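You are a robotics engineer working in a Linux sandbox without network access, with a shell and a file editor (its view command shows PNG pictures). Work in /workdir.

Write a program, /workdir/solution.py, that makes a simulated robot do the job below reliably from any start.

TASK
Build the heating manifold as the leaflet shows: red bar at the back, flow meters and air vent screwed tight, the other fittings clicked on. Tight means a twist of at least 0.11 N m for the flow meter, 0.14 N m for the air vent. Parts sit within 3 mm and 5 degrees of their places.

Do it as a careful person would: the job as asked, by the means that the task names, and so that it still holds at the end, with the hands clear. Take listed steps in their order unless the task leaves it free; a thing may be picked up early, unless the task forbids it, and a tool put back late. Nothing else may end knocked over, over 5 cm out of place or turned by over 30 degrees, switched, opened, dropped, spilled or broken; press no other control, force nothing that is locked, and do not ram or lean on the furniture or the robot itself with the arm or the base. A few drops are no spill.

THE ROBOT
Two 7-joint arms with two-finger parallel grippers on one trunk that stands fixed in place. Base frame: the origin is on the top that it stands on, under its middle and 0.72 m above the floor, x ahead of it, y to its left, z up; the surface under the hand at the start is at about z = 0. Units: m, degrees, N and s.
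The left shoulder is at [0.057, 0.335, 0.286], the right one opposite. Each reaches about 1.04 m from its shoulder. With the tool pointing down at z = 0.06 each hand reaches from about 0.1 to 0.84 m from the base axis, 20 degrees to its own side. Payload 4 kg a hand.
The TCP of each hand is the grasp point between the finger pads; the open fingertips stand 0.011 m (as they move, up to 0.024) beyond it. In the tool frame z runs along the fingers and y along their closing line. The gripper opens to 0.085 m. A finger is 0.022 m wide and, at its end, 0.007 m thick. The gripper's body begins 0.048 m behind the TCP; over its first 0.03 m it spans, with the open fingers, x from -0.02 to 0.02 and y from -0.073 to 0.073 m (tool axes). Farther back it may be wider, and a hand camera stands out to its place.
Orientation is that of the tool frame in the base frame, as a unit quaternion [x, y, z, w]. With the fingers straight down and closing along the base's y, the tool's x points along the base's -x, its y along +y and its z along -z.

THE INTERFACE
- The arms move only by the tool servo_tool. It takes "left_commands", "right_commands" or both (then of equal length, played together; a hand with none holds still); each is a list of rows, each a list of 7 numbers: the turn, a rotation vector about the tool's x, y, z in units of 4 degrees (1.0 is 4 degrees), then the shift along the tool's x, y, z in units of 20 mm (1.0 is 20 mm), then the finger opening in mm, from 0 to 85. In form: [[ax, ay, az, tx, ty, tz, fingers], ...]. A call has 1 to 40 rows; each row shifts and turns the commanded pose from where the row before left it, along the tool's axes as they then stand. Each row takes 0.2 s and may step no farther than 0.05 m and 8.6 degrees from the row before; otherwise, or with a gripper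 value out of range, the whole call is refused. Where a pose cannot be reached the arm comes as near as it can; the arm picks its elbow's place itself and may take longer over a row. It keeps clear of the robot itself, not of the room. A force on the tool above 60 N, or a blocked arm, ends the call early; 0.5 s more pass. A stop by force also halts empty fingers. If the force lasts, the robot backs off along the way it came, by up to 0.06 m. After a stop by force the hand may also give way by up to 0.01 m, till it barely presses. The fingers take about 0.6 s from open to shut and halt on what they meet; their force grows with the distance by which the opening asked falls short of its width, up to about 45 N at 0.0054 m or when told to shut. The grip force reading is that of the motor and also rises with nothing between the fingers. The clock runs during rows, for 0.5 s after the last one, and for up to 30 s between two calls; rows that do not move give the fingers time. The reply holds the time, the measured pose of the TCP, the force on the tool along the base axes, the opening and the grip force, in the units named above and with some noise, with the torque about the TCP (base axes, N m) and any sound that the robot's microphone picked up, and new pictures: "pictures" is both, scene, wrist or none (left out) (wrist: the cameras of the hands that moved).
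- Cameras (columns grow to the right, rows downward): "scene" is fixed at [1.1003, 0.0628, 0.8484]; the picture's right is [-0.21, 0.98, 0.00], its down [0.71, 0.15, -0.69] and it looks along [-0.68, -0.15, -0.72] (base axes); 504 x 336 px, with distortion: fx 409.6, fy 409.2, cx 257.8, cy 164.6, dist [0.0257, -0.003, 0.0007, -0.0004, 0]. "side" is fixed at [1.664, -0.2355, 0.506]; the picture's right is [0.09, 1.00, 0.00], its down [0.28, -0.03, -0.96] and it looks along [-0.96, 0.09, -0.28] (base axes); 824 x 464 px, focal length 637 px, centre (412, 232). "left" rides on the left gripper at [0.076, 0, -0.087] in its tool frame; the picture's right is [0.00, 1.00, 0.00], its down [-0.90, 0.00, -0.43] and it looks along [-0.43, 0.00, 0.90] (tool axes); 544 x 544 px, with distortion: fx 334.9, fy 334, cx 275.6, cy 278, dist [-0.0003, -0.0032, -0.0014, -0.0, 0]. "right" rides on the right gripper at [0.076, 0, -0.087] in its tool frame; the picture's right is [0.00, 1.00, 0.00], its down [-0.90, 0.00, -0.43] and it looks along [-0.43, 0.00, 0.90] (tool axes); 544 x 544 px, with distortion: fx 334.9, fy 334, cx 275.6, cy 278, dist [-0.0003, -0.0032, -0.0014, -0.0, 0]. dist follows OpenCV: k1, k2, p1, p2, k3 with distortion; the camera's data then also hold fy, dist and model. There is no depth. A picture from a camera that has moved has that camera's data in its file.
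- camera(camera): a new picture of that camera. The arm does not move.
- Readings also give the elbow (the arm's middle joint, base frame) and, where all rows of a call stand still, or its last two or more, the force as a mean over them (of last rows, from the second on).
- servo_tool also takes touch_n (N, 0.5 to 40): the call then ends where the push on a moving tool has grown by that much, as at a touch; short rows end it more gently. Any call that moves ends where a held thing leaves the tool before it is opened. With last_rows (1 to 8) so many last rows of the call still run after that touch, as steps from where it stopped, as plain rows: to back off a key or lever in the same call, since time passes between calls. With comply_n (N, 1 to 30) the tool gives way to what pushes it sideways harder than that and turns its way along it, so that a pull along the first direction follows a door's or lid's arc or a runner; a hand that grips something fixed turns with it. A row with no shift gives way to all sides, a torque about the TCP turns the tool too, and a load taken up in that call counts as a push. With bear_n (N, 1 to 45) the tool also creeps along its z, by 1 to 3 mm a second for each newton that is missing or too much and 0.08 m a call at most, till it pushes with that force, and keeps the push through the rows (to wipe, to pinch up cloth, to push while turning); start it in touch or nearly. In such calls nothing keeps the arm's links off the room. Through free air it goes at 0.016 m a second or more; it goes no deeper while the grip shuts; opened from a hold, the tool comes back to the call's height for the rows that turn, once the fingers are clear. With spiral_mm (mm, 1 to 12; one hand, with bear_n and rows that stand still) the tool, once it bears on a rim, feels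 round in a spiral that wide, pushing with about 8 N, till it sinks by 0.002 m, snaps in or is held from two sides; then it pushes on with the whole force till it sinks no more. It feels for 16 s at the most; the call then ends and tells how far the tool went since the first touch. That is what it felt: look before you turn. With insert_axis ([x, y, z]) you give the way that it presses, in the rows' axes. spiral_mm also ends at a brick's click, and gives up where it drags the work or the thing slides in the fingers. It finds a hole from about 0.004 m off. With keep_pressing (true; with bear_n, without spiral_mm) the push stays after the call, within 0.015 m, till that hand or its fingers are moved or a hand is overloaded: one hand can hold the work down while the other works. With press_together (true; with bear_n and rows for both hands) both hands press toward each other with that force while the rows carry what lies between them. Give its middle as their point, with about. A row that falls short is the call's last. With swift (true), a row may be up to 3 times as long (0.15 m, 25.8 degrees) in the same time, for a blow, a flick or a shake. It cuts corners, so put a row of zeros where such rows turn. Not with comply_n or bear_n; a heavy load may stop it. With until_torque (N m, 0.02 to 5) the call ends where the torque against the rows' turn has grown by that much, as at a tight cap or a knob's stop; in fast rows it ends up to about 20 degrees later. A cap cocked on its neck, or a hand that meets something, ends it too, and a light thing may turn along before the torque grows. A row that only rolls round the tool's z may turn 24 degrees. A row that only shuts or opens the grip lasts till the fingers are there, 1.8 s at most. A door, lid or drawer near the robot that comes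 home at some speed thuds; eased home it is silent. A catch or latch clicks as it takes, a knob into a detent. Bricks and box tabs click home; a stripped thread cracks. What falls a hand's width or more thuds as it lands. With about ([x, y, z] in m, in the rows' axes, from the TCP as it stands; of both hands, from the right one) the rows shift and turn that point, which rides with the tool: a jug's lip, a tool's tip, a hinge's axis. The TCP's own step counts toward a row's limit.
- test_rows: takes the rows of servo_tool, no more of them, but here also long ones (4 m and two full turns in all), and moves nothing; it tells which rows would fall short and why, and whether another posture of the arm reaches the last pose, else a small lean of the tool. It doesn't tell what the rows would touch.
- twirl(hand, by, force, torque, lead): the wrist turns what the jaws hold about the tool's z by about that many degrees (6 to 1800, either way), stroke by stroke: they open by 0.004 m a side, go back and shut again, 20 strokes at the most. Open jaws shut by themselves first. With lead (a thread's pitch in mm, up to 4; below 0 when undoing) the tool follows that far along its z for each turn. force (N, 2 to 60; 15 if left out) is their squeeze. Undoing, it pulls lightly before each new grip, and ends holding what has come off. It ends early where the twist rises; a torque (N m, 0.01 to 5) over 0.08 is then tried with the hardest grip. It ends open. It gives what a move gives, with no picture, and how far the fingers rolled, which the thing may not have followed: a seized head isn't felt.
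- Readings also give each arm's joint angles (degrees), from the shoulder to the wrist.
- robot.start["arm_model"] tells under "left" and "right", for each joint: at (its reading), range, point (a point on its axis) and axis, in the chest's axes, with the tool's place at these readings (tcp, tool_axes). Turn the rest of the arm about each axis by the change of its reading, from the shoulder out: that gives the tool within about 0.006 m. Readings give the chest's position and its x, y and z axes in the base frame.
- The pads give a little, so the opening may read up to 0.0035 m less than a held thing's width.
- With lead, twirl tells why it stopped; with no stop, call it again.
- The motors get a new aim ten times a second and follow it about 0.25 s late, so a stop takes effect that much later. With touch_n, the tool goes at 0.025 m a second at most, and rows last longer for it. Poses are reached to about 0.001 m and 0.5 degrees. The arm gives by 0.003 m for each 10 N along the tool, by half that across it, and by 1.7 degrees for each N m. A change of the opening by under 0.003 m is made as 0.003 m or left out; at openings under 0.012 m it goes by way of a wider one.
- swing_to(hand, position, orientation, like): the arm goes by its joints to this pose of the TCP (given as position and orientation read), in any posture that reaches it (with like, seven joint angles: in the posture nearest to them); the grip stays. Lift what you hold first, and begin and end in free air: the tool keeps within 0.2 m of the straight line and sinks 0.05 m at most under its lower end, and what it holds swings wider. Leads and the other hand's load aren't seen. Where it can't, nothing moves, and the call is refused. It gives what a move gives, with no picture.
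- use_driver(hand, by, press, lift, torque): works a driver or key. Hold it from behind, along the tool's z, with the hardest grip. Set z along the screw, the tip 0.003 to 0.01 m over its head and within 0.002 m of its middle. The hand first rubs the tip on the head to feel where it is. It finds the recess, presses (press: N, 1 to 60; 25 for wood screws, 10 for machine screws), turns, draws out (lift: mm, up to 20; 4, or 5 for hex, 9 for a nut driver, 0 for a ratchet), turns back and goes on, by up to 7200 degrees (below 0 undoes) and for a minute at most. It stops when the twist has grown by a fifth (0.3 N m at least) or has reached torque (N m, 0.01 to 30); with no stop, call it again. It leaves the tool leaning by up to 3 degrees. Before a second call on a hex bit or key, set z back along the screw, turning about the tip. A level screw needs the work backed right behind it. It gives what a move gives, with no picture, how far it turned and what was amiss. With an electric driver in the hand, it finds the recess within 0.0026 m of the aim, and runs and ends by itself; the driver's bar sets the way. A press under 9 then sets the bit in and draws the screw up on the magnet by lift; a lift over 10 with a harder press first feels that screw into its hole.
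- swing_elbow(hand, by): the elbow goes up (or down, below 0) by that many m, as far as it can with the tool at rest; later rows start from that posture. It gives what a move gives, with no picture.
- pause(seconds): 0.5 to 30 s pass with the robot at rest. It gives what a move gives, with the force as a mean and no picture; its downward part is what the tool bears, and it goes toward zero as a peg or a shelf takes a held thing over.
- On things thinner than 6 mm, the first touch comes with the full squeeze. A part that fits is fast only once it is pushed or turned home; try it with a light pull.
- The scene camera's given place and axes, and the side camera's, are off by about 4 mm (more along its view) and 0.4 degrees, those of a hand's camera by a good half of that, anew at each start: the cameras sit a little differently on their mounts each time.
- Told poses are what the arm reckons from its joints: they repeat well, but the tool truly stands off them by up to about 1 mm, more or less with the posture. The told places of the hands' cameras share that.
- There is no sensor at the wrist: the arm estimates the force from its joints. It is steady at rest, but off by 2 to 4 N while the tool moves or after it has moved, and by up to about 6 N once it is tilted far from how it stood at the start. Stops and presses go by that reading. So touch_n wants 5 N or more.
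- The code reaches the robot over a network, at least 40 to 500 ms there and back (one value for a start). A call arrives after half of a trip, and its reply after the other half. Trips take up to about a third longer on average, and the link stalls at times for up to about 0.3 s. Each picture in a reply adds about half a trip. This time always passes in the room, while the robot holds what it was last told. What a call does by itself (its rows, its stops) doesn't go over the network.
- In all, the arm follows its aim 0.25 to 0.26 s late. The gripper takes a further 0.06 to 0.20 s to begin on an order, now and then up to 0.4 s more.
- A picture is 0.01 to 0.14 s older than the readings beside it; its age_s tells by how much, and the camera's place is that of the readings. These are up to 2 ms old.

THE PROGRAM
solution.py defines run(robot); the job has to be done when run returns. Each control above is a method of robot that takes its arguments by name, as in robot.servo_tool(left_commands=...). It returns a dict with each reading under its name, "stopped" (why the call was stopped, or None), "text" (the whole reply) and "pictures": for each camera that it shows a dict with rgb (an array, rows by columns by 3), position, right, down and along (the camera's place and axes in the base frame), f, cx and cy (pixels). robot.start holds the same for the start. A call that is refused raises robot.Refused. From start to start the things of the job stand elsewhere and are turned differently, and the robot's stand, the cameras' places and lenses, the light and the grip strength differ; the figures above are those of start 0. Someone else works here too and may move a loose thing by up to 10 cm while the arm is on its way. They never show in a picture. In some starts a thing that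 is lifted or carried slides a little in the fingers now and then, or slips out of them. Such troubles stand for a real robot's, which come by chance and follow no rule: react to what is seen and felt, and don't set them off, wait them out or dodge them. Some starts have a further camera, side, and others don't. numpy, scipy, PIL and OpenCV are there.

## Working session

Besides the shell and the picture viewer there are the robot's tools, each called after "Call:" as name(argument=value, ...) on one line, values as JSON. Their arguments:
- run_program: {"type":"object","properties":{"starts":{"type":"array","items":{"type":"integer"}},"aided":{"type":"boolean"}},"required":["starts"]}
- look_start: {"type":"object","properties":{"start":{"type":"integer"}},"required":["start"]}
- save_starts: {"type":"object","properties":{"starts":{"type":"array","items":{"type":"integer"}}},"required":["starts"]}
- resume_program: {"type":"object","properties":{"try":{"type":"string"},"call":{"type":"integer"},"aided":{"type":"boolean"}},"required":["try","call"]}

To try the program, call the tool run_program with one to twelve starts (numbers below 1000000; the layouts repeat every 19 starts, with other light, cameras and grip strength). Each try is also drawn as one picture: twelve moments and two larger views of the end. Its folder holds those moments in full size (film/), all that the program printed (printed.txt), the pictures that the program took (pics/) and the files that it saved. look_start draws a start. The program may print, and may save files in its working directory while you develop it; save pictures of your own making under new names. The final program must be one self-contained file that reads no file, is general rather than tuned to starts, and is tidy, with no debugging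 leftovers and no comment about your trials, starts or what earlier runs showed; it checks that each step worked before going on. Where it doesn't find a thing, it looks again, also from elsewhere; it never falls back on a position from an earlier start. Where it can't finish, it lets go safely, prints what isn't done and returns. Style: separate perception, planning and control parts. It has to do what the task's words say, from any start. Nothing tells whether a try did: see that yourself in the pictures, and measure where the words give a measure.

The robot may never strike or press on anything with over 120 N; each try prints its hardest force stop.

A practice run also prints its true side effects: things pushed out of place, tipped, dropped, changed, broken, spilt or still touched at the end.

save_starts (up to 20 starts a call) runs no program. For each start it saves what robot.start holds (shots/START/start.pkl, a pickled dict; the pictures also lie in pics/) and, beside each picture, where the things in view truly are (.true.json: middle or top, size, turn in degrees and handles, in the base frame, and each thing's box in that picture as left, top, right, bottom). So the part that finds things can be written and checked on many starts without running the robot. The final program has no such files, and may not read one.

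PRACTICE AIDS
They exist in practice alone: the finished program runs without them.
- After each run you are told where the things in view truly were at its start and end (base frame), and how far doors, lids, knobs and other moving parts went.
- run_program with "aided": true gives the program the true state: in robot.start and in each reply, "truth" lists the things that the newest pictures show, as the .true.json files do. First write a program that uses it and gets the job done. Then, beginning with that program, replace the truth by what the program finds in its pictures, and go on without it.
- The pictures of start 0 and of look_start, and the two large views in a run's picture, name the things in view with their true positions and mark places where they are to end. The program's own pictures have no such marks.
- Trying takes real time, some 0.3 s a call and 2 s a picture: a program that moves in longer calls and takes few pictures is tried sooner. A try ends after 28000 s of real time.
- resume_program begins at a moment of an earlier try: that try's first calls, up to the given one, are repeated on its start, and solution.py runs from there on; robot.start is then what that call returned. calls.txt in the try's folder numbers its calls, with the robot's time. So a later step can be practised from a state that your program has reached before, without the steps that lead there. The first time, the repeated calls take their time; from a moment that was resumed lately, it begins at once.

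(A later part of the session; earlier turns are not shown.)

Call:
run_program(starts=[116,117,118,119,120,121,122,123,124,126,127,128])

```text
start 116: the program ran to its end; ended at 1573 s after 492 calls; force stops 0; side effects: none; picture: runs/033_start116/film.png
truly, at the start (base frame, m): flow bar middle [0.518, 0.009, 0.056], turned 135.0 degrees; return bar middle [0.569, 0.06, 0.056], turned 135.0 degrees; bar clamp middle [0.679, -0.17, 0.031], turned 135.0 degrees; bar clamp middle [0.713, -0.204, 0.031], turned 135.0 degrees; bar clamp middle [0.747, -0.238, 0.031], turned 135.0 degrees; bar clamp middle [0.781, -0.272, 0.031], turned 135.0 degrees; flow meter middle [0.223, 0.067, 0.052], turned 135.0 degrees; valve actuator middle [0.564, -0.277, 0.044], turned 135.0 degrees; flow meter middle [0.179, 0.111, 0.052], turned 135.0 degrees; valve actuator middle [0.617, -0.33, 0.044], turned 135.0 degrees; flow meter middle [0.135, 0.155, 0.052], turned 135.0 degrees; valve actuator middle [0.617, -0.224, 0.044], turned 135.0 degrees; flow meter middle [0.271, 0.115, 0.052], turned 135.0 degrees; valve actuator middle [0.67, -0.277, 0.044], turned 135.0 degrees; dial thermometer middle [0.336, 0.187, 0.033], turned 135.0 degrees; red valve handle middle [0.746, -0.124, 0.028], turned 135.0 degrees
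truly, at the end (base frame, m): flow bar middle [0.399, -0.11, 0.066], turned 135.0 degrees; return bar middle [0.459, -0.051, 0.066], turned 135.0 degrees; bar clamp middle [0.357, 0.051, 0.076], turned -45.0 degrees; bar clamp middle [0.297, -0.009, 0.076], turned 135.0 degrees; bar clamp middle [0.514, -0.106, 0.076], turned -45.0 degrees; bar clamp middle [0.454, -0.166, 0.076], turned -45.0 degrees; flow meter middle [0.393, -0.105, 0.113], turned 138.0 degrees; valve actuator middle [0.383, 0.024, 0.106], turned 135.0 degrees; flow meter middle [0.358, -0.07, 0.113], turned -146.0 degrees; valve actuator middle [0.418, -0.011, 0.106], turned 135.0 degrees; flow meter middle [0.323, -0.035, 0.113], turned 138.0 degrees; valve actuator middle [0.454, -0.046, 0.106], turned 135.0 degrees; flow meter middle [0.429, -0.14, 0.113], turned 137.0 degrees; valve actuator middle [0.489, -0.081, 0.106], turned 135.0 degrees; dial thermometer middle [0.542, -0.134, 0.094], turned 135.0 degrees; red valve handle middle [0.511, -0.222, 0.1], turned 135.0 degrees

start 117: the program ran to its end; ended at 1442 s after 494 calls; force stops 0; side effects: none; picture: runs/033_start117/film.png
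truly, at the start (base frame, m): flow bar middle [0.518, 0.009, 0.056], turned 135.0 degrees; return bar middle [0.569, 0.06, 0.056], turned 135.0 degrees; bar clamp middle [0.679, -0.17, 0.031], turned 135.0 degrees; bar clamp middle [0.713, -0.204, 0.031], turned 135.0 degrees; bar clamp middle [0.747, -0.238, 0.031], turned 135.0 degrees; bar clamp middle [0.781, -0.272, 0.031], turned 135.0 degrees; flow meter middle [0.223, 0.067, 0.052], turned 135.0 degrees; valve actuator middle [0.564, -0.277, 0.044], turned 135.0 degrees; flow meter middle [0.179, 0.111, 0.052], turned 135.0 degrees; valve actuator middle [0.617, -0.33, 0.044], turned 135.0 degrees; flow meter middle [0.135, 0.155, 0.052], turned 135.0 degrees; valve actuator middle [0.617, -0.224, 0.044], turned 135.0 degrees; flow meter middle [0.271, 0.115, 0.052], turned 135.0 degrees; valve actuator middle [0.67, -0.277, 0.044], turned 135.0 degrees; dial thermometer middle [0.336, 0.187, 0.033], turned 135.0 degrees; red valve handle middle [0.746, -0.124, 0.028], turned 135.0 degrees
truly, at the end (base frame, m): flow bar middle [0.398, -0.11, 0.066], turned 135.0 degrees; return bar middle [0.459, -0.051, 0.066], turned 135.0 degrees; bar clamp middle [0.357, 0.051, 0.076], turned -45.0 degrees; bar clamp middle [0.297, -0.009, 0.076], turned 135.0 degrees; bar clamp middle [0.514, -0.106, 0.076], turned -45.0 degrees; bar clamp middle [0.454, -0.166, 0.076], turned -44.0 degrees; flow meter middle [0.393, -0.104, 0.113], turned 136.0 degrees; valve actuator middle [0.382, 0.025, 0.106], turned 136.0 degrees; flow meter middle [0.358, -0.069, 0.113], turned 136.0 degrees; valve actuator middle [0.418, -0.011, 0.106], turned 136.0 degrees; flow meter middle [0.322, -0.034, 0.113], turned 138.0 degrees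; valve actuator middle [0.453, -0.046, 0.106], turned 135.0 degrees; flow meter middle [0.429, -0.14, 0.113], turned 136.0 degrees; valve actuator middle [0.489, -0.081, 0.106], turned 135.0 degrees; dial thermometer middle [0.542, -0.134, 0.094], turned 135.0 degrees; red valve handle middle [0.511, -0.221, 0.1], turned 135.0 degrees

start 118: the program ran to its end; ended at 1696 s after 525 calls; force stops 0; side effects: none; picture: runs/033_start118/film.png
truly, at the start (base frame, m): flow bar middle [0.573, 0.14, 0.056], turned 90.0 degrees; return bar middle [0.645, 0.14, 0.056], turned 90.0 degrees; bar clamp middle [0.56, -0.1, 0.031], turned 90.0 degrees; bar clamp middle [0.56, -0.148, 0.031], turned 90.0 degrees; bar clamp middle [0.56, -0.196, 0.031], turned 90.0 degrees; bar clamp middle [0.56, -0.244, 0.031], turned 90.0 degrees; flow meter middle [0.405, 0.39, 0.052], turned 90.0 degrees; valve actuator middle [0.403, -0.095, 0.044], turned 90.0 degrees; flow meter middle [0.405, 0.452, 0.052], turned 90.0 degrees; valve actuator middle [0.403, -0.17, 0.044], turned 90.0 degrees; flow meter middle [0.405, 0.514, 0.052], turned 90.0 degrees; valve actuator middle [0.478, -0.095, 0.044], turned 90.0 degrees; flow meter middle [0.473, 0.39, 0.052], turned 90.0 degrees; valve actuator middle [0.478, -0.17, 0.044], turned 90.0 degrees; dial thermometer middle [0.57, 0.395, 0.033], turned 90.0 degrees; red valve handle middle [0.64, -0.115, 0.028], turned 90.0 degrees
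truly, at the end (base frame, m): flow bar middle [0.404, 0.141, 0.066], turned 90.0 degrees; return bar middle [0.488, 0.14, 0.066], turned 90.0 degrees; bar clamp middle [0.488, 0.284, 0.076], turned -90.0 degrees; bar clamp middle [0.404, 0.284, 0.076], turned -90.0 degrees; bar clamp middle [0.488, 0.062, 0.076], turned -90.0 degrees; bar clamp middle [0.404, 0.062, 0.076], turned -90.0 degrees; flow meter middle [0.404, 0.148, 0.113], turned 92.0 degrees; valve actuator middle [0.488, 0.247, 0.106], turned 90.0 degrees; flow meter middle [0.404, 0.198, 0.113], turned 93.0 degrees; valve actuator middle [0.488, 0.197, 0.106], turned 91.0 degrees; flow meter middle [0.404, 0.248, 0.113], turned 92.0 degrees; valve actuator middle [0.488, 0.147, 0.106], turned 91.0 degrees; flow meter middle [0.404, 0.098, 0.113], turned 92.0 degrees; valve actuator middle [0.488, 0.097, 0.106], turned 90.0 degrees; dial thermometer middle [0.489, 0.022, 0.094], turned 91.0 degrees; red valve handle middle [0.405, -0.018, 0.1], turned 90.0 degrees

start 119: the program ran to its end; ended at 1543 s after 501 calls; force stops 0; side effects: none; picture: runs/033_start119/film.png
truly, at the start (base frame, m): flow bar middle [0.518, 0.009, 0.056], turned 135.0 degrees; return bar middle [0.569, 0.06, 0.056], turned 135.0 degrees; bar clamp middle [0.679, -0.17, 0.031], turned 135.0 degrees; bar clamp middle [0.713, -0.204, 0.031], turned 135.0 degrees; bar clamp middle [0.747, -0.238, 0.031], turned 135.0 degrees; bar clamp middle [0.781, -0.272, 0.031], turned 135.0 degrees; flow meter middle [0.223, 0.067, 0.052], turned 135.0 degrees; valve actuator middle [0.564, -0.277, 0.044], turned 135.0 degrees; flow meter middle [0.179, 0.111, 0.052], turned 135.0 degrees; valve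 actuator middle [0.617, -0.33, 0.044], turned 135.0 degrees; flow meter middle [0.135, 0.155, 0.052], turned 135.0 degrees; valve actuator middle [0.617, -0.224, 0.044], turned 135.0 degrees; flow meter middle [0.271, 0.115, 0.052], turned 135.0 degrees; valve actuator middle [0.67, -0.277, 0.044], turned 135.0 degrees; dial thermometer middle [0.336, 0.187, 0.033], turned 135.0 degrees; red valve handle middle [0.746, -0.124, 0.028], turned 135.0 degrees
truly, at the end (base frame, m): flow bar middle [0.399, -0.111, 0.066], turned 135.0 degrees; return bar middle [0.459, -0.052, 0.066], turned 135.0 degrees; bar clamp middle [0.357, 0.05, 0.076], turned -45.0 degrees; bar clamp middle [0.297, -0.009, 0.076], turned 135.0 degrees; bar clamp middle [0.514, -0.107, 0.076], turned 135.0 degrees; bar clamp middle [0.454, -0.166, 0.076], turned -45.0 degrees; flow meter middle [0.394, -0.106, 0.113], turned 136.0 degrees; valve actuator middle [0.383, 0.024, 0.106], turned 135.0 degrees; flow meter middle [0.359, -0.071, 0.113], turned 137.0 degrees; valve actuator middle [0.418, -0.011, 0.106], turned 135.0 degrees; flow meter middle [0.323, -0.035, 0.113], turned 137.0 degrees; valve actuator middle [0.454, -0.046, 0.106], turned 135.0 degrees; flow meter middle [0.429, -0.141, 0.113], turned 138.0 degrees; valve actuator middle [0.489, -0.082, 0.106], turned 135.0 degrees; dial thermometer middle [0.542, -0.134, 0.094], turned 135.0 degrees; red valve handle middle [0.512, -0.223, 0.1], turned 135.0 degrees

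start 120: the program ran to its end; ended at 1564 s after 525 calls; force stops 0; side effects: none; picture: runs/033_start120/film.png
truly, at the start (base frame, m): flow bar middle [0.573, 0.14, 0.056], turned 90.0 degrees; return bar middle [0.645, 0.14, 0.056], turned 90.0 degrees; bar clamp middle [0.56, -0.1, 0.031], turned 90.0 degrees; bar clamp middle [0.56, -0.148, 0.031], turned 90.0 degrees; bar clamp middle [0.56, -0.196, 0.031], turned 90.0 degrees; bar clamp middle [0.56, -0.244, 0.031], turned 90.0 degrees; flow meter middle [0.405, 0.39, 0.052], turned 90.0 degrees; valve actuator middle [0.403, -0.095, 0.044], turned 90.0 degrees; flow meter middle [0.405, 0.452, 0.052], turned 90.0 degrees; valve actuator middle [0.403, -0.17, 0.044], turned 90.0 degrees; flow meter middle [0.405, 0.514, 0.052], turned 90.0 degrees; valve actuator middle [0.478, -0.095, 0.044], turned 90.0 degrees; flow meter middle [0.473, 0.39, 0.052], turned 90.0 degrees; valve actuator middle [0.478, -0.17, 0.044], turned 90.0 degrees; dial thermometer middle [0.57, 0.395, 0.033], turned 90.0 degrees; red valve handle middle [0.64, -0.115, 0.028], turned 90.0 degrees
truly, at the end (base frame, m): flow bar middle [0.404, 0.14, 0.066], turned 90.0 degrees; return bar middle [0.488, 0.139, 0.066], turned 90.0 degrees; bar clamp middle [0.488, 0.284, 0.076], turned 90.0 degrees; bar clamp middle [0.404, 0.284, 0.076], turned -90.0 degrees; bar clamp middle [0.488, 0.062, 0.076], turned -90.0 degrees; bar clamp middle [0.404, 0.062, 0.076], turned 90.0 degrees; flow meter middle [0.404, 0.148, 0.113], turned 93.0 degrees; valve actuator middle [0.488, 0.247, 0.106], turned 90.0 degrees; flow meter middle [0.404, 0.198, 0.113], turned 93.0 degrees; valve actuator middle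 [0.488, 0.197, 0.106], turned 90.0 degrees; flow meter middle [0.403, 0.248, 0.113], turned 93.0 degrees; valve actuator middle [0.488, 0.147, 0.106], turned 90.0 degrees; flow meter middle [0.404, 0.098, 0.113], turned 98.0 degrees; valve actuator middle [0.488, 0.097, 0.106], turned 86.0 degrees; dial thermometer middle [0.489, 0.022, 0.094], turned 99.0 degrees; red valve handle middle [0.404, -0.018, 0.1], turned 89.0 degrees

start 121: the program ran to its end; ended at 1447 s after 486 calls; force stops 0; side effects: none; picture: runs/033_start121/film.png
truly, at the start (base frame, m): flow bar middle [0.518, 0.009, 0.056], turned 135.0 degrees; return bar middle [0.569, 0.06, 0.056], turned 135.0 degrees; bar clamp middle [0.679, -0.17, 0.031], turned 135.0 degrees; bar clamp middle [0.713, -0.204, 0.031], turned 135.0 degrees; bar clamp middle [0.747, -0.238, 0.031], turned 135.0 degrees; bar clamp middle [0.781, -0.272, 0.031], turned 135.0 degrees; flow meter middle [0.223, 0.067, 0.052], turned 135.0 degrees; valve actuator middle [0.564, -0.277, 0.044], turned 135.0 degrees; flow meter middle [0.179, 0.111, 0.052], turned 135.0 degrees; valve actuator middle [0.617, -0.33, 0.044], turned 135.0 degrees; flow meter middle [0.135, 0.155, 0.052], turned 135.0 degrees; valve actuator middle [0.617, -0.224, 0.044], turned 135.0 degrees; flow meter middle [0.271, 0.115, 0.052], turned 135.0 degrees; valve actuator middle [0.67, -0.277, 0.044], turned 135.0 degrees; dial thermometer middle [0.336, 0.187, 0.033], turned 135.0 degrees; red valve handle middle [0.746, -0.124, 0.028], turned 135.0 degrees
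truly, at the end (base frame, m): flow bar middle [0.399, -0.111, 0.066], turned 135.0 degrees; return bar middle [0.459, -0.051, 0.066], turned 135.0 degrees; bar clamp middle [0.357, 0.051, 0.076], turned -45.0 degrees; bar clamp middle [0.297, -0.009, 0.076], turned 135.0 degrees; bar clamp middle [0.514, -0.106, 0.076], turned -45.0 degrees; bar clamp middle [0.454, -0.166, 0.076], turned 134.0 degrees; flow meter middle [0.394, -0.105, 0.113], turned 135.0 degrees; valve actuator middle [0.383, 0.024, 0.106], turned 135.0 degrees; flow meter middle [0.358, -0.07, 0.113], turned 138.0 degrees; valve actuator middle [0.418, -0.011, 0.106], turned 135.0 degrees; flow meter middle [0.323, -0.035, 0.113], turned 136.0 degrees; valve actuator middle [0.454, -0.046, 0.106], turned 135.0 degrees; flow meter middle [0.429, -0.141, 0.113], turned 137.0 degrees; valve actuator middle [0.489, -0.081, 0.106], turned 135.0 degrees; dial thermometer middle [0.542, -0.134, 0.094], turned 134.0 degrees; red valve handle middle [0.512, -0.222, 0.1], turned 135.0 degrees

start 122: the program ran to its end; ended at 1677 s after 547 calls; force stops 0; side effects: none; picture: runs/033_start122/film.png
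truly, at the start (base frame, m): flow bar middle [0.573, 0.14, 0.056], turned 90.0 degrees; return bar middle [0.645, 0.14, 0.056], turned 90.0 degrees; bar clamp middle [0.56, -0.1, 0.031], turned 90.0 degrees; bar clamp middle [0.56, -0.148, 0.031], turned 90.0 degrees; bar clamp middle [0.56, -0.196, 0.031], turned 90.0 degrees; bar clamp middle [0.56, -0.244, 0.031], turned 90.0 degrees; flow meter middle [0.405, 0.39, 0.052], turned 90.0 degrees; valve actuator middle [0.403, -0.095, 0.044], turned 90.0 degrees; flow meter middle [0.405, 0.452, 0.052], turned 90.0 degrees; valve actuator middle [0.403, -0.17, 0.044], turned 90.0 degrees; flow meter middle [0.405, 0.514, 0.052], turned 90.0 degrees; valve actuator middle [0.478, -0.095, 0.044], turned 90.0 degrees; flow meter middle [0.473, 0.39, 0.052], turned 90.0 degrees; valve actuator middle [0.478, -0.17, 0.044], turned 90.0 degrees; dial thermometer middle [0.57, 0.395, 0.033], turned 90.0 degrees; red valve handle middle [0.64, -0.115, 0.028], turned 90.0 degrees
truly, at the end (base frame, m): flow bar middle [0.404, 0.142, 0.066], turned 90.0 degrees; return bar middle [0.488, 0.14, 0.066], turned 90.0 degrees; bar clamp middle [0.488, 0.285, 0.076], turned -90.0 degrees; bar clamp middle [0.404, 0.285, 0.076], turned 90.0 degrees; bar clamp middle [0.488, 0.063, 0.076], turned 90.0 degrees; bar clamp middle [0.404, 0.063, 0.076], turned -90.0 degrees; flow meter middle [0.404, 0.149, 0.113], turned 91.0 degrees; valve actuator middle [0.488, 0.248, 0.106], turned 91.0 degrees; flow meter middle [0.404, 0.199, 0.113], turned 92.0 degrees; valve actuator middle [0.488, 0.198, 0.106], turned 90.0 degrees; flow meter middle [0.404, 0.249, 0.113], turned 92.0 degrees; valve actuator middle [0.488, 0.148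, 0.106], turned 90.0 degrees; flow meter middle [0.404, 0.099, 0.113], turned 92.0 degrees; valve actuator middle [0.488, 0.098, 0.106], turned 90.0 degrees; dial thermometer middle [0.489, 0.023, 0.094], turned 90.0 degrees; red valve handle middle [0.404, -0.017, 0.1], turned 90.0 degrees
Trouble: the fingers met something beside the bar clamp.

start 123: the program ran to its end; ended at 1668 s after 514 calls; force stops 0; side effects: none; picture: runs/033_start123/film.png
truly, at the start (base frame, m): flow bar middle [0.518, 0.009, 0.056], turned 135.0 degrees; return bar middle [0.569, 0.06, 0.056], turned 135.0 degrees; bar clamp middle [0.679, -0.17, 0.031], turned 135.0 degrees; bar clamp middle [0.713, -0.204, 0.031], turned 135.0 degrees; bar clamp middle [0.747, -0.238, 0.031], turned 135.0 degrees; bar clamp middle [0.781, -0.272, 0.031], turned 135.0 degrees; flow meter middle [0.223, 0.067, 0.052], turned 135.0 degrees; valve actuator middle [0.564, -0.277, 0.044], turned 135.0 degrees; flow meter middle [0.179, 0.111, 0.052], turned 135.0 degrees; valve actuator middle [0.617, -0.33, 0.044], turned 135.0 degrees; flow meter middle [0.135, 0.155, 0.052], turned 135.0 degrees; valve actuator middle [0.617, -0.224, 0.044], turned 135.0 degrees; flow meter middle [0.271, 0.115, 0.052], turned 135.0 degrees; valve actuator middle [0.67, -0.277, 0.044], turned 135.0 degrees; dial thermometer middle [0.336, 0.187, 0.033], turned 135.0 degrees; red valve handle middle [0.746, -0.124, 0.028], turned 135.0 degrees
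truly, at the end (base frame, m): flow bar middle [0.399, -0.11, 0.066], turned 135.0 degrees; return bar middle [0.458, -0.05, 0.066], turned 135.0 degrees; bar clamp middle [0.357, 0.051, 0.076], turned -45.0 degrees; bar clamp middle [0.297, -0.009, 0.076], turned 135.0 degrees; bar clamp middle [0.514, -0.106, 0.076], turned -45.0 degrees; bar clamp middle [0.454, -0.166, 0.076], turned 135.0 degrees; flow meter middle [0.394, -0.105, 0.113], turned 136.0 degrees; valve actuator middle [0.382, 0.025, 0.106], turned 135.0 degrees; flow meter middle [0.358, -0.07, 0.113], turned 139.0 degrees; valve actuator middle [0.417, -0.01, 0.106], turned 135.0 degrees; flow meter middle [0.323, -0.035, 0.113], turned 137.0 degrees; valve actuator middle [0.453, -0.045, 0.106], turned 135.0 degrees; flow meter middle [0.429, -0.14, 0.113], turned 137.0 degrees; valve actuator middle [0.488, -0.08, 0.106], turned 135.0 degrees; dial thermometer middle [0.542, -0.133, 0.094], turned 135.0 degrees; red valve handle middle [0.511, -0.222, 0.1], turned 135.0 degrees
Trouble: the blue valve handle is not where it was.

start 124: the program ran to its end; ended at 1640 s after 495 calls; force stops 0; side effects: none; picture: runs/033_start124/film.png
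truly, at the start (base frame, m): flow bar middle [0.518, 0.009, 0.056], turned 135.0 degrees; return bar middle [0.569, 0.06, 0.056], turned 135.0 degrees; bar clamp middle [0.679, -0.17, 0.031], turned 135.0 degrees; bar clamp middle [0.713, -0.204, 0.031], turned 135.0 degrees; bar clamp middle [0.747, -0.238, 0.031], turned 135.0 degrees; bar clamp middle [0.781, -0.272, 0.031], turned 135.0 degrees; flow meter middle [0.223, 0.067, 0.052], turned 135.0 degrees; valve actuator middle [0.564, -0.277, 0.044], turned 135.0 degrees; flow meter middle [0.179, 0.111, 0.052], turned 135.0 degrees; valve actuator middle [0.617, -0.33, 0.044], turned 135.0 degrees; flow meter middle [0.135, 0.155, 0.052], turned 135.0 degrees; valve actuator middle [0.617, -0.224, 0.044], turned 135.0 degrees; flow meter middle [0.271, 0.115, 0.052], turned 135.0 degrees; valve actuator middle [0.67, -0.277, 0.044], turned 135.0 degrees; dial thermometer middle [0.336, 0.187, 0.033], turned 135.0 degrees; red valve handle middle [0.746, -0.124, 0.028], turned 135.0 degrees
truly, at the end (base frame, m): flow bar middle [0.399, -0.11, 0.066], turned 135.0 degrees; return bar middle [0.459, -0.051, 0.066], turned 135.0 degrees; bar clamp middle [0.357, 0.051, 0.076], turned -45.0 degrees; bar clamp middle [0.297, -0.009, 0.076], turned -45.0 degrees; bar clamp middle [0.514, -0.106, 0.076], turned 135.0 degrees; bar clamp middle [0.454, -0.166, 0.076], turned 135.0 degrees; flow meter middle [0.393, -0.105, 0.113], turned 136.0 degrees; valve actuator middle [0.383, 0.024, 0.106], turned 134.0 degrees; flow meter middle [0.358, -0.07, 0.113], turned 136.0 degrees; valve actuator middle [0.418, -0.011, 0.106], turned 135.0 degrees; flow meter middle [0.322, -0.034, 0.113], turned 136.0 degrees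; valve actuator middle [0.454, -0.046, 0.106], turned 135.0 degrees; flow meter middle [0.429, -0.14, 0.113], turned 137.0 degrees; valve actuator middle [0.489, -0.081, 0.106], turned 134.0 degrees; dial thermometer middle [0.543, -0.134, 0.094], turned 134.0 degrees; red valve handle middle [0.511, -0.221, 0.1], turned 135.0 degrees

start 126: the program ran to its end; ended at 1509 s after 490 calls; force stops 0; side effects: none; picture: runs/033_start126/film.png
truly, at the start (base frame, m): flow bar middle [0.518, 0.009, 0.056], turned 135.0 degrees; return bar middle [0.569, 0.06, 0.056], turned 135.0 degrees; bar clamp middle [0.679, -0.17, 0.031], turned 135.0 degrees; bar clamp middle [0.713, -0.204, 0.031], turned 135.0 degrees; bar clamp middle [0.747, -0.238, 0.031], turned 135.0 degrees; bar clamp middle [0.781, -0.272, 0.031], turned 135.0 degrees; flow meter middle [0.223, 0.067, 0.052], turned 135.0 degrees; valve actuator middle [0.564, -0.277, 0.044], turned 135.0 degrees; flow meter middle [0.179, 0.111, 0.052], turned 135.0 degrees; valve actuator middle [0.617, -0.33, 0.044], turned 135.0 degrees; flow meter middle [0.135, 0.155, 0.052], turned 135.0 degrees; valve actuator middle [0.617, -0.224, 0.044], turned 135.0 degrees; flow meter middle [0.271, 0.115, 0.052], turned 135.0 degrees; valve actuator middle [0.67, -0.277, 0.044], turned 135.0 degrees; dial thermometer middle [0.336, 0.187, 0.033], turned 135.0 degrees; red valve handle middle [0.746, -0.124, 0.028], turned 135.0 degrees
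truly, at the end (base frame, m): flow bar middle [0.399, -0.111, 0.066], turned 135.0 degrees; return bar middle [0.459, -0.051, 0.066], turned 135.0 degrees; bar clamp middle [0.357, 0.051, 0.076], turned -45.0 degrees; bar clamp middle [0.297, -0.009, 0.076], turned -45.0 degrees; bar clamp middle [0.514, -0.106, 0.076], turned 135.0 degrees; bar clamp middle [0.454, -0.166, 0.076], turned 135.0 degrees; flow meter middle [0.394, -0.106, 0.113], turned 137.0 degrees; valve actuator middle [0.382, 0.025, 0.106], turned 135.0 degrees; flow meter middle [0.359, -0.07, 0.113], turned 137.0 degrees; valve actuator middle [0.418, -0.011, 0.106], turned 135.0 degrees; flow meter middle [0.323, -0.035, 0.113], turned 136.0 degrees; valve actuator middle [0.453, -0.046, 0.106], turned 135.0 degrees; flow meter middle [0.43, -0.141, 0.113], turned 137.0 degrees; valve actuator middle [0.489, -0.081, 0.106], turned 135.0 degrees; dial thermometer middle [0.542, -0.134, 0.095], turned 134.0 degrees; red valve handle middle [0.512, -0.223, 0.1], turned 135.0 degrees

start 127: the program ran to its end; ended at 1478 s after 497 calls; force stops 0; side effects: none; picture: runs/033_start127/film.png
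truly, at the start (base frame, m): flow bar middle [0.518, 0.009, 0.056], turned 135.0 degrees; return bar middle [0.569, 0.06, 0.056], turned 135.0 degrees; bar clamp middle [0.679, -0.17, 0.031], turned 135.0 degrees; bar clamp middle [0.713, -0.204, 0.031], turned 135.0 degrees; bar clamp middle [0.747, -0.238, 0.031], turned 135.0 degrees; bar clamp middle [0.781, -0.272, 0.031], turned 135.0 degrees; flow meter middle [0.223, 0.067, 0.052], turned 135.0 degrees; valve actuator middle [0.564, -0.277, 0.044], turned 135.0 degrees; flow meter middle [0.179, 0.111, 0.052], turned 135.0 degrees; valve actuator middle [0.617, -0.33, 0.044], turned 135.0 degrees; flow meter middle [0.135, 0.155, 0.052], turned 135.0 degrees; valve actuator middle [0.617, -0.224, 0.044], turned 135.0 degrees; flow meter middle [0.271, 0.115, 0.052], turned 135.0 degrees; valve actuator middle [0.67, -0.277, 0.044], turned 135.0 degrees; dial thermometer middle [0.336, 0.187, 0.033], turned 135.0 degrees; red valve handle middle [0.746, -0.124, 0.028], turned 135.0 degrees
truly, at the end (base frame, m): flow bar middle [0.4, -0.111, 0.066], turned 135.0 degrees; return bar middle [0.458, -0.051, 0.066], turned 135.0 degrees; bar clamp middle [0.357, 0.051, 0.076], turned 135.0 degrees; bar clamp middle [0.297, -0.009, 0.076], turned 135.0 degrees; bar clamp middle [0.514, -0.106, 0.076], turned 135.0 degrees; bar clamp middle [0.454, -0.166, 0.076], turned 135.0 degrees; flow meter middle [0.394, -0.105, 0.113], turned 137.0 degrees; valve actuator middle [0.382, 0.025, 0.106], turned 135.0 degrees; flow meter middle [0.359, -0.07, 0.113], turned 137.0 degrees; valve actuator middle [0.417, -0.01, 0.106], turned 135.0 degrees; flow meter middle [0.323, -0.035, 0.113], turned 137.0 degrees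; valve actuator middle [0.453, -0.046, 0.106], turned 135.0 degrees; flow meter middle [0.43, -0.141, 0.113], turned 136.0 degrees; valve actuator middle [0.489, -0.081, 0.106], turned 135.0 degrees; dial thermometer middle [0.542, -0.133, 0.094], turned 135.0 degrees; red valve handle middle [0.512, -0.222, 0.1], turned 135.0 degrees

start 128: the program ran to its end; ended at 1575 s after 514 calls; force stops 0; side effects: none; picture: runs/033_start128/film.png
truly, at the start (base frame, m): flow bar middle [0.573, 0.14, 0.056], turned 90.0 degrees; return bar middle [0.645, 0.14, 0.056], turned 90.0 degrees; bar clamp middle [0.56, -0.1, 0.031], turned 90.0 degrees; bar clamp middle [0.56, -0.148, 0.031], turned 90.0 degrees; bar clamp middle [0.56, -0.196, 0.031], turned 90.0 degrees; bar clamp middle [0.56, -0.244, 0.031], turned 90.0 degrees; flow meter middle [0.405, 0.39, 0.052], turned 90.0 degrees; valve actuator middle [0.403, -0.095, 0.044], turned 90.0 degrees; flow meter middle [0.405, 0.452, 0.052], turned 90.0 degrees; valve actuator middle [0.403, -0.17, 0.044], turned 90.0 degrees; flow meter middle [0.405, 0.514, 0.052], turned 90.0 degrees; valve actuator middle [0.478, -0.095, 0.044], turned 90.0 degrees; flow meter middle [0.473, 0.39, 0.052], turned 90.0 degrees; valve actuator middle [0.478, -0.17, 0.044], turned 90.0 degrees; dial thermometer middle [0.57, 0.395, 0.033], turned 90.0 degrees; red valve handle middle [0.64, -0.115, 0.028], turned 90.0 degrees
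truly, at the end (base frame, m): flow bar middle [0.404, 0.142, 0.066], turned 90.0 degrees; return bar middle [0.488, 0.14, 0.066], turned 90.0 degrees; bar clamp middle [0.488, 0.284, 0.076], turned 90.0 degrees; bar clamp middle [0.404, 0.284, 0.076], turned 90.0 degrees; bar clamp middle [0.488, 0.062, 0.076], turned -90.0 degrees; bar clamp middle [0.404, 0.062, 0.076], turned -90.0 degrees; flow meter middle [0.404, 0.149, 0.113], turned 92.0 degrees; valve actuator middle [0.488, 0.247, 0.106], turned 90.0 degrees; flow meter middle [0.404, 0.199, 0.113], turned 92.0 degrees; valve actuator middle [0.488, 0.197, 0.106], turned 85.0 degrees; flow meter middle [0.403, 0.249, 0.113], turned 93.0 degrees; valve actuator middle [0.488, 0.147, 0.106], turned 90.0 degrees; flow meter middle [0.404, 0.099, 0.113], turned 105.0 degrees; valve actuator middle [0.488, 0.097, 0.106], turned 91.0 degrees; dial thermometer middle [0.489, 0.022, 0.094], turned 90.0 degrees; red valve handle middle [0.404, -0.017, 0.1], turned 91.0 degrees
```

```bash
cd /workdir; for d in runs/033_*; do echo "== $d: $(cat $d/printed.txt | tr '\n' '|')"; grep -i -c -E "lean|thud|crack|slid|slip|left the tool" $d/calls.txt; done; ls runs/033_start120; head -5 runs/033_start120/calls.txt | cut -c1-300; cat src/15_kit.py
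```

```text
== runs/033_start116: 
0
== runs/033_start117: 
0
== runs/033_start118: 
0
== runs/033_start119: 
0
== runs/033_start120: 
0
== runs/033_start121: 
0
== runs/033_start122: Trouble: the fingers met something beside the bar clamp.|
0
== runs/033_start123: Trouble: the blue valve handle is not where it was.|
0
== runs/033_start124: 
0
== runs/033_start126: 
0
== runs/033_start127: 
0
== runs/033_start128: 
0
calls.txt
film
film.png
pics
printed.txt
solution.py
1 1.2 s servo_tool
2 4.4 s servo_tool
3 6.4 s swing_elbow
4 7.8 s servo_tool
5 11.0 s servo_tool
@dataclass
class Grip:
    middle: tuple              # the middle of where the pads hold a part
    lowest: float              # how low the fingertips go on it
    width: float               # its width between the pads
    along: str = "y"           # the axis of the part along which they close

    @property
    def frame(self):
        """The pose whose y axis is the closing line."""
        return shift(*self.middle) @ {"x": turn(z=90), "y": turn(), "z": turn(x=90)}[self.along]


@dataclass(eq=False)
class Kind:
    name: str
    shape: Shape
    marks: list                # one or two patches to spot it by: (colour, radius, place)
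    grip: Grip = None
    period: int = 0            # it looks the same after this turn about z; 0 if it is round
    raised: float = 0.0        # the height of its origin over the board, as it comes in the kit
    fastening: str = "rest"    # rest, click or screw
    entry: float = 0.0         # how far it sinks from the rim of its seat till it is home
    travel: float = 0.0        # how much of that takes pushing or turning
    torque: float = 0.0        # N m to tighten it with
    fallen_marks: list = None  # what to spot it by once it has fallen over, if not its marks
    spare_grips: list = None   # how to take it only to move it; the first closes along the axis that it tips about

    def __post_init__(self):
        self.fallen_marks = self.fallen_marks or self.marks

    @property
    def hinge(self):
        return self.spare_grips[0].frame[:3, 1]


def plate_shape():
    solids = [box("slate", (-181, 155), (-70, 70), (0, 6.3), traced=False)]
    solids += [box(colour, (-179.5, -123.5), around(y, 10), (6.3, 6.4)) for colour, y in (("red", 42), ("blue", -42))]
    for x, y in product((-111, 111), (-42, 42)):
        solids.append(box("black", around(x, 9.6), around(y, 23.8), (6.3, 29.2)))
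        solids += [box("black", around(x, 9.6), around(y + side, 3.4), (29.2, 42.7)) for side in (-20.4, 20.4)]
    return Shape(*solids)


def socket(x, outer, inner):
    return [lathe("brass", (outer, 26), (outer, 46.8), x=x), disc("black", inner, 46.85, x=x)]


def bar_kind(name, colour, fittings):
    shape = Shape(box("grey", (-165, 160), (-16, 16), (0, 32), traced=False),
                  box("grey", (-226, -165), (-15, 15), (1, 31), traced=False),
                  *[lathe("brass", (10, -14), (10, 0), x=x) for x in CIRCUITS_X],
                  lathe("grey", (8, 30), (8, 43.6), x=SPINDLE_X, traced=False),
                  box("brass", around(SPINDLE_X, 3.35), (-2, 2), (43.6, 53.6)),
                  *[box(colour, around(x, 2.5), (-18.4, 18.4), (-3.5, 35.5)) for x in (-125.2, 125.2)],
                  *socket(THERMOMETER_X, 8.65, 4.7), *fittings)
    return Kind(name, shape, [("brass", 14, (x, 0, 44)) for x in (-75, 75)], Grip((-25, 0, 20), 10, 32),
                period=360, raised=18, entry=14,
                fallen_marks=[(colour, 10, (x, 0, 16)) for x in (-125.2, 125.2)],
                spare_grips=[Grip((-25, 0, 40), 33, 24, "x")])


def handle_kind(colour):
    wing = (18.5, 19.4), (12.6, 19.4), (8.2, 15.8), (8.2, 2), (18.7, 4.7)
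    shape = Shape(lathe(colour, (9, 0), (9, 13.1), (6.1, 16.1)),
                  *[Solid(colour, [(side * x, y, z) for x, z in wing for y in (-3.6, 3.6)]) for side in (1, -1)])
    return Kind(f"{colour} valve handle", shape, [(colour, 10, (0, 0, 10))], Grip((0, 0, 8), 3.5, 16),
                period=180, fastening="click", entry=10, travel=1.5,
                spare_grips=[Grip((0, 0, 12), 2, 37.5, "x"), Grip((0, 0, 8), 2, 16)])


BOARD_TOP = 18.0
BOARD_X, BOARD_Y = (-470, 390), (-245, 90)     # the kit's board, in the frame of the plate
BOARD = box("grey", BOARD_X, BOARD_Y, (0, BOARD_TOP), traced=False)
CRADLE = Shape(*[box("grey", around(x, 9), (-24, 24), (-18, 10)) for x in (-102, 102)])     # in the frame of its bar
RACK_TOP, RACK_RIM = 32.0, 20.0                # how high a rack is, and how far it extends round its holes
CIRCUITS_X, VENT_X, THERMOMETER_X, SPINDLE_X = (-75, -25, 25, 75), 145.2, -150.2, -191.5
THREAD_PITCH = 1.5
BY_THREAD = Grip((0, 0, 0), -30, 15)          # the pads reach past the end of the thread, to stay clear of the body

PLATE = Kind("plate", plate_shape(), [("red", 14, (-151.5, 42, 6)), ("blue", 14, (-151.5, -42, 6))], period=360)
FLOW_BAR = bar_kind("flow bar", "red", [s for x in (*CIRCUITS_X, VENT_X) for s in socket(x, 12.25, 8.2)])
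RETURN_BAR = bar_kind("return bar", "blue",
                      [lathe("brass", (11.45, 26), (11.45, 43.4), (10.2, 46.2), x=x) for x in CIRCUITS_X]
                      + [lathe("brass", (11, 32), (11, 44), x=VENT_X, traced=False)])
CLAMP = Kind("bar clamp",
             Shape(Solid("black", [(side * x, y, z) for x, z in ((8.4, 18.2), (8.4, 25.1), (7.2, 26.3))
                                   for side, y in product((1, -1), (-23.7, 23.7))]),
                   *[box("black", (-8.4, 8.4), around(y, 3.4), (0, 18.2)) for y in (-20.3, 20.3)],
                   *[disc("white", 3.3, 26.35, y=y) for y in (-19, 19)]),
             [("white", 3.3, (0, y, 26.3)) for y in (-19, 19)], Grip((0, 0, 14), 5, 48),
             period=180, fastening="click", entry=15, travel=1.5, fallen_marks=[("black", 22, (0, 0, 18))],
             spare_grips=[Grip((0, 0, 14), 2, 48), Grip((0, 0, 22), 10, 17, "x"), Grip((0, 0, 22), 0, 8, "z")])
METER = Kind("flow meter",
             Shape(lathe("brass", (7.5, 0), (7.5, 12.5), traced=False),
                   lathe("red", (13.6, 12.5), (13.6, 26), (11.3, 27.8)),
                   lathe("white", (7.6, 27.8), (7.6, 62), (5.9, 64.2))),
             [("red", 14, (0, 0, 20))], Grip((0, 0, 48), 35, 15),
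             raised=2, fastening="screw", entry=11.7, travel=4.6, torque=0.2,
             spare_grips=[Grip((0, 0, 46), 30, 15), Grip((0, 0, 21), 4, 27.5), Grip((0, 0, 32), 0, 64, "z"), BY_THREAD])
VENT = Kind("air vent",
            Shape(lathe("brass", (7.5, 0), (7.5, 14), traced=False), lathe("brass", (14, 14), (14, 47.5)),
                  lathe("brass", (15.4, 47.5), (15.4, 51.8), (6, 54)), lathe("black", (4.4, 54), (4.4, 62))),
            [("brass", 16, (0, 0, 36))], Grip((0, 0, 38), 27, 30),
            raised=2, fastening="screw", entry=11.7, travel=4.6, torque=0.25,
            spare_grips=[Grip((0, 0, 34), 10, 29), Grip((0, 0, 46), 20, 30), Grip((0, 0, 31), 0, 62, "z"), BY_THREAD])
ACTUATOR = Kind("valve actuator",
                Shape(lathe("grey", (17, 0), (17, 7.8), traced=False),
                      lathe("white", (20.1, 7.8), (20.1, 44), (18.1, 48.1)), lathe("blue", (10, 48.1), (10, 51))),
                [("blue", 10, (0, 0, 51))], Grip((0, 0, 32), 19, 40), fastening="click", entry=12, travel=1.5,
                fallen_marks=[("white", 20, (0, 0, 26))],
                spare_grips=[*[Grip((0, 0, z), 2, 40) for z in (28, 38, 16)], Grip((0, 0, 25.5), 0, 51, "z")])
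THERMOMETER = Kind("dial thermometer",
                   Shape(lathe("grey", (4, 0), (4, 12), traced=False),
                         lathe("grey", (19.5, 12), (19.5, 23.5), traced=False),
                         disc("silver", 19.6, 23.6), disc("white", 18.05, 25.9)),
                   [("white", 19, (0, 0, 26))], Grip((0, 0, 19), 14, 40),
                   raised=2, fastening="click", entry=11.5, travel=11.5, spare_grips=[Grip((0, 0, 18), 4, 40)])
RED_HANDLE, BLUE_HANDLE = handle_kind("red"), handle_kind("blue")


@dataclass(eq=False)
class Seat:
    kind: Kind
    host: Kind
    place: tuple               # where the part's origin ends, in the frame of its host

    def __str__(self):
        return f"{self.kind.name} at ({self.place[0]:.0f}, {self.place[1]:.0f}) mm on the {self.host.name}"


# The leaflet's steps, in its order.
SEATS = [Seat(FLOW_BAR, PLATE, (0, 42, 28)), Seat(RETURN_BAR, PLATE, (0, -42, 28)),
         *[Seat(CLAMP, PLATE, (x, y, 45)) for x in (111, -111) for y in (42, -42)],
         *[Seat(METER, FLOW_BAR, (x, 0, 35.2)) for x in CIRCUITS_X],
         Seat(VENT, FLOW_BAR, (VENT_X, 0, 35.2)),
         *[Seat(ACTUATOR, RETURN_BAR, (x, 0, 34)) for x in CIRCUITS_X],
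         *[Seat(THERMOMETER, bar, (THERMOMETER_X, 0, 35.4)) for bar in (FLOW_BAR, RETURN_BAR)],
         Seat(RED_HANDLE, FLOW_BAR, (SPINDLE_X, 0, 44)), Seat(BLUE_HANDLE, RETURN_BAR, (SPINDLE_X, 0, 44))]
KINDS = list(dict.fromkeys(seat.kind for seat in SEATS))


def fingertip_reach(gap):
    """How far the fingertips stand beyond the TCP at this opening."""
    return np.sqrt(57.15 ** 2 - (gap / 2 - 5.4) ** 2) - 32.85


@lru_cache(maxsize=None)
def hand_shape(gap):
    """The gripper with its camera and the wrist, in the tool frame."""
    half, tip = gap / 2, fingertip_reach(gap)
    finger = (half, tip), (half + 7.5, tip), (half + 14, tip - 28), (half + 14, tip - 40), (half, tip - 40)
    inner_link = (half + 1, tip - 39), (half + 14, tip - 39), (half + 14, tip - 50), (20, -78), (6, -78)
    outer_link = (half + 10, tip - 38), (half + 31, tip - 45), (half + 32, tip - 55), (69, -78), (20, -78)
    solids = [box("black", (-37, 37), (-40, 40), (-78, -64)), box("black", (-40, 40), (-68, 68), (-130, -78)),
              box("black", (55, 100), (-24, 24), (-125, -70)), box("white", (-46, 46), (-46, 46), (-330, -130))]
    for side in (1, -1):
        solids += [Solid("black", [(x, side * y, z) for x in (-across, across) for y, z in profile])
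                   for profile, across in ((finger, 11.5), (inner_link, 20), (outer_link, 14))]
    return Shape(*solids)
```

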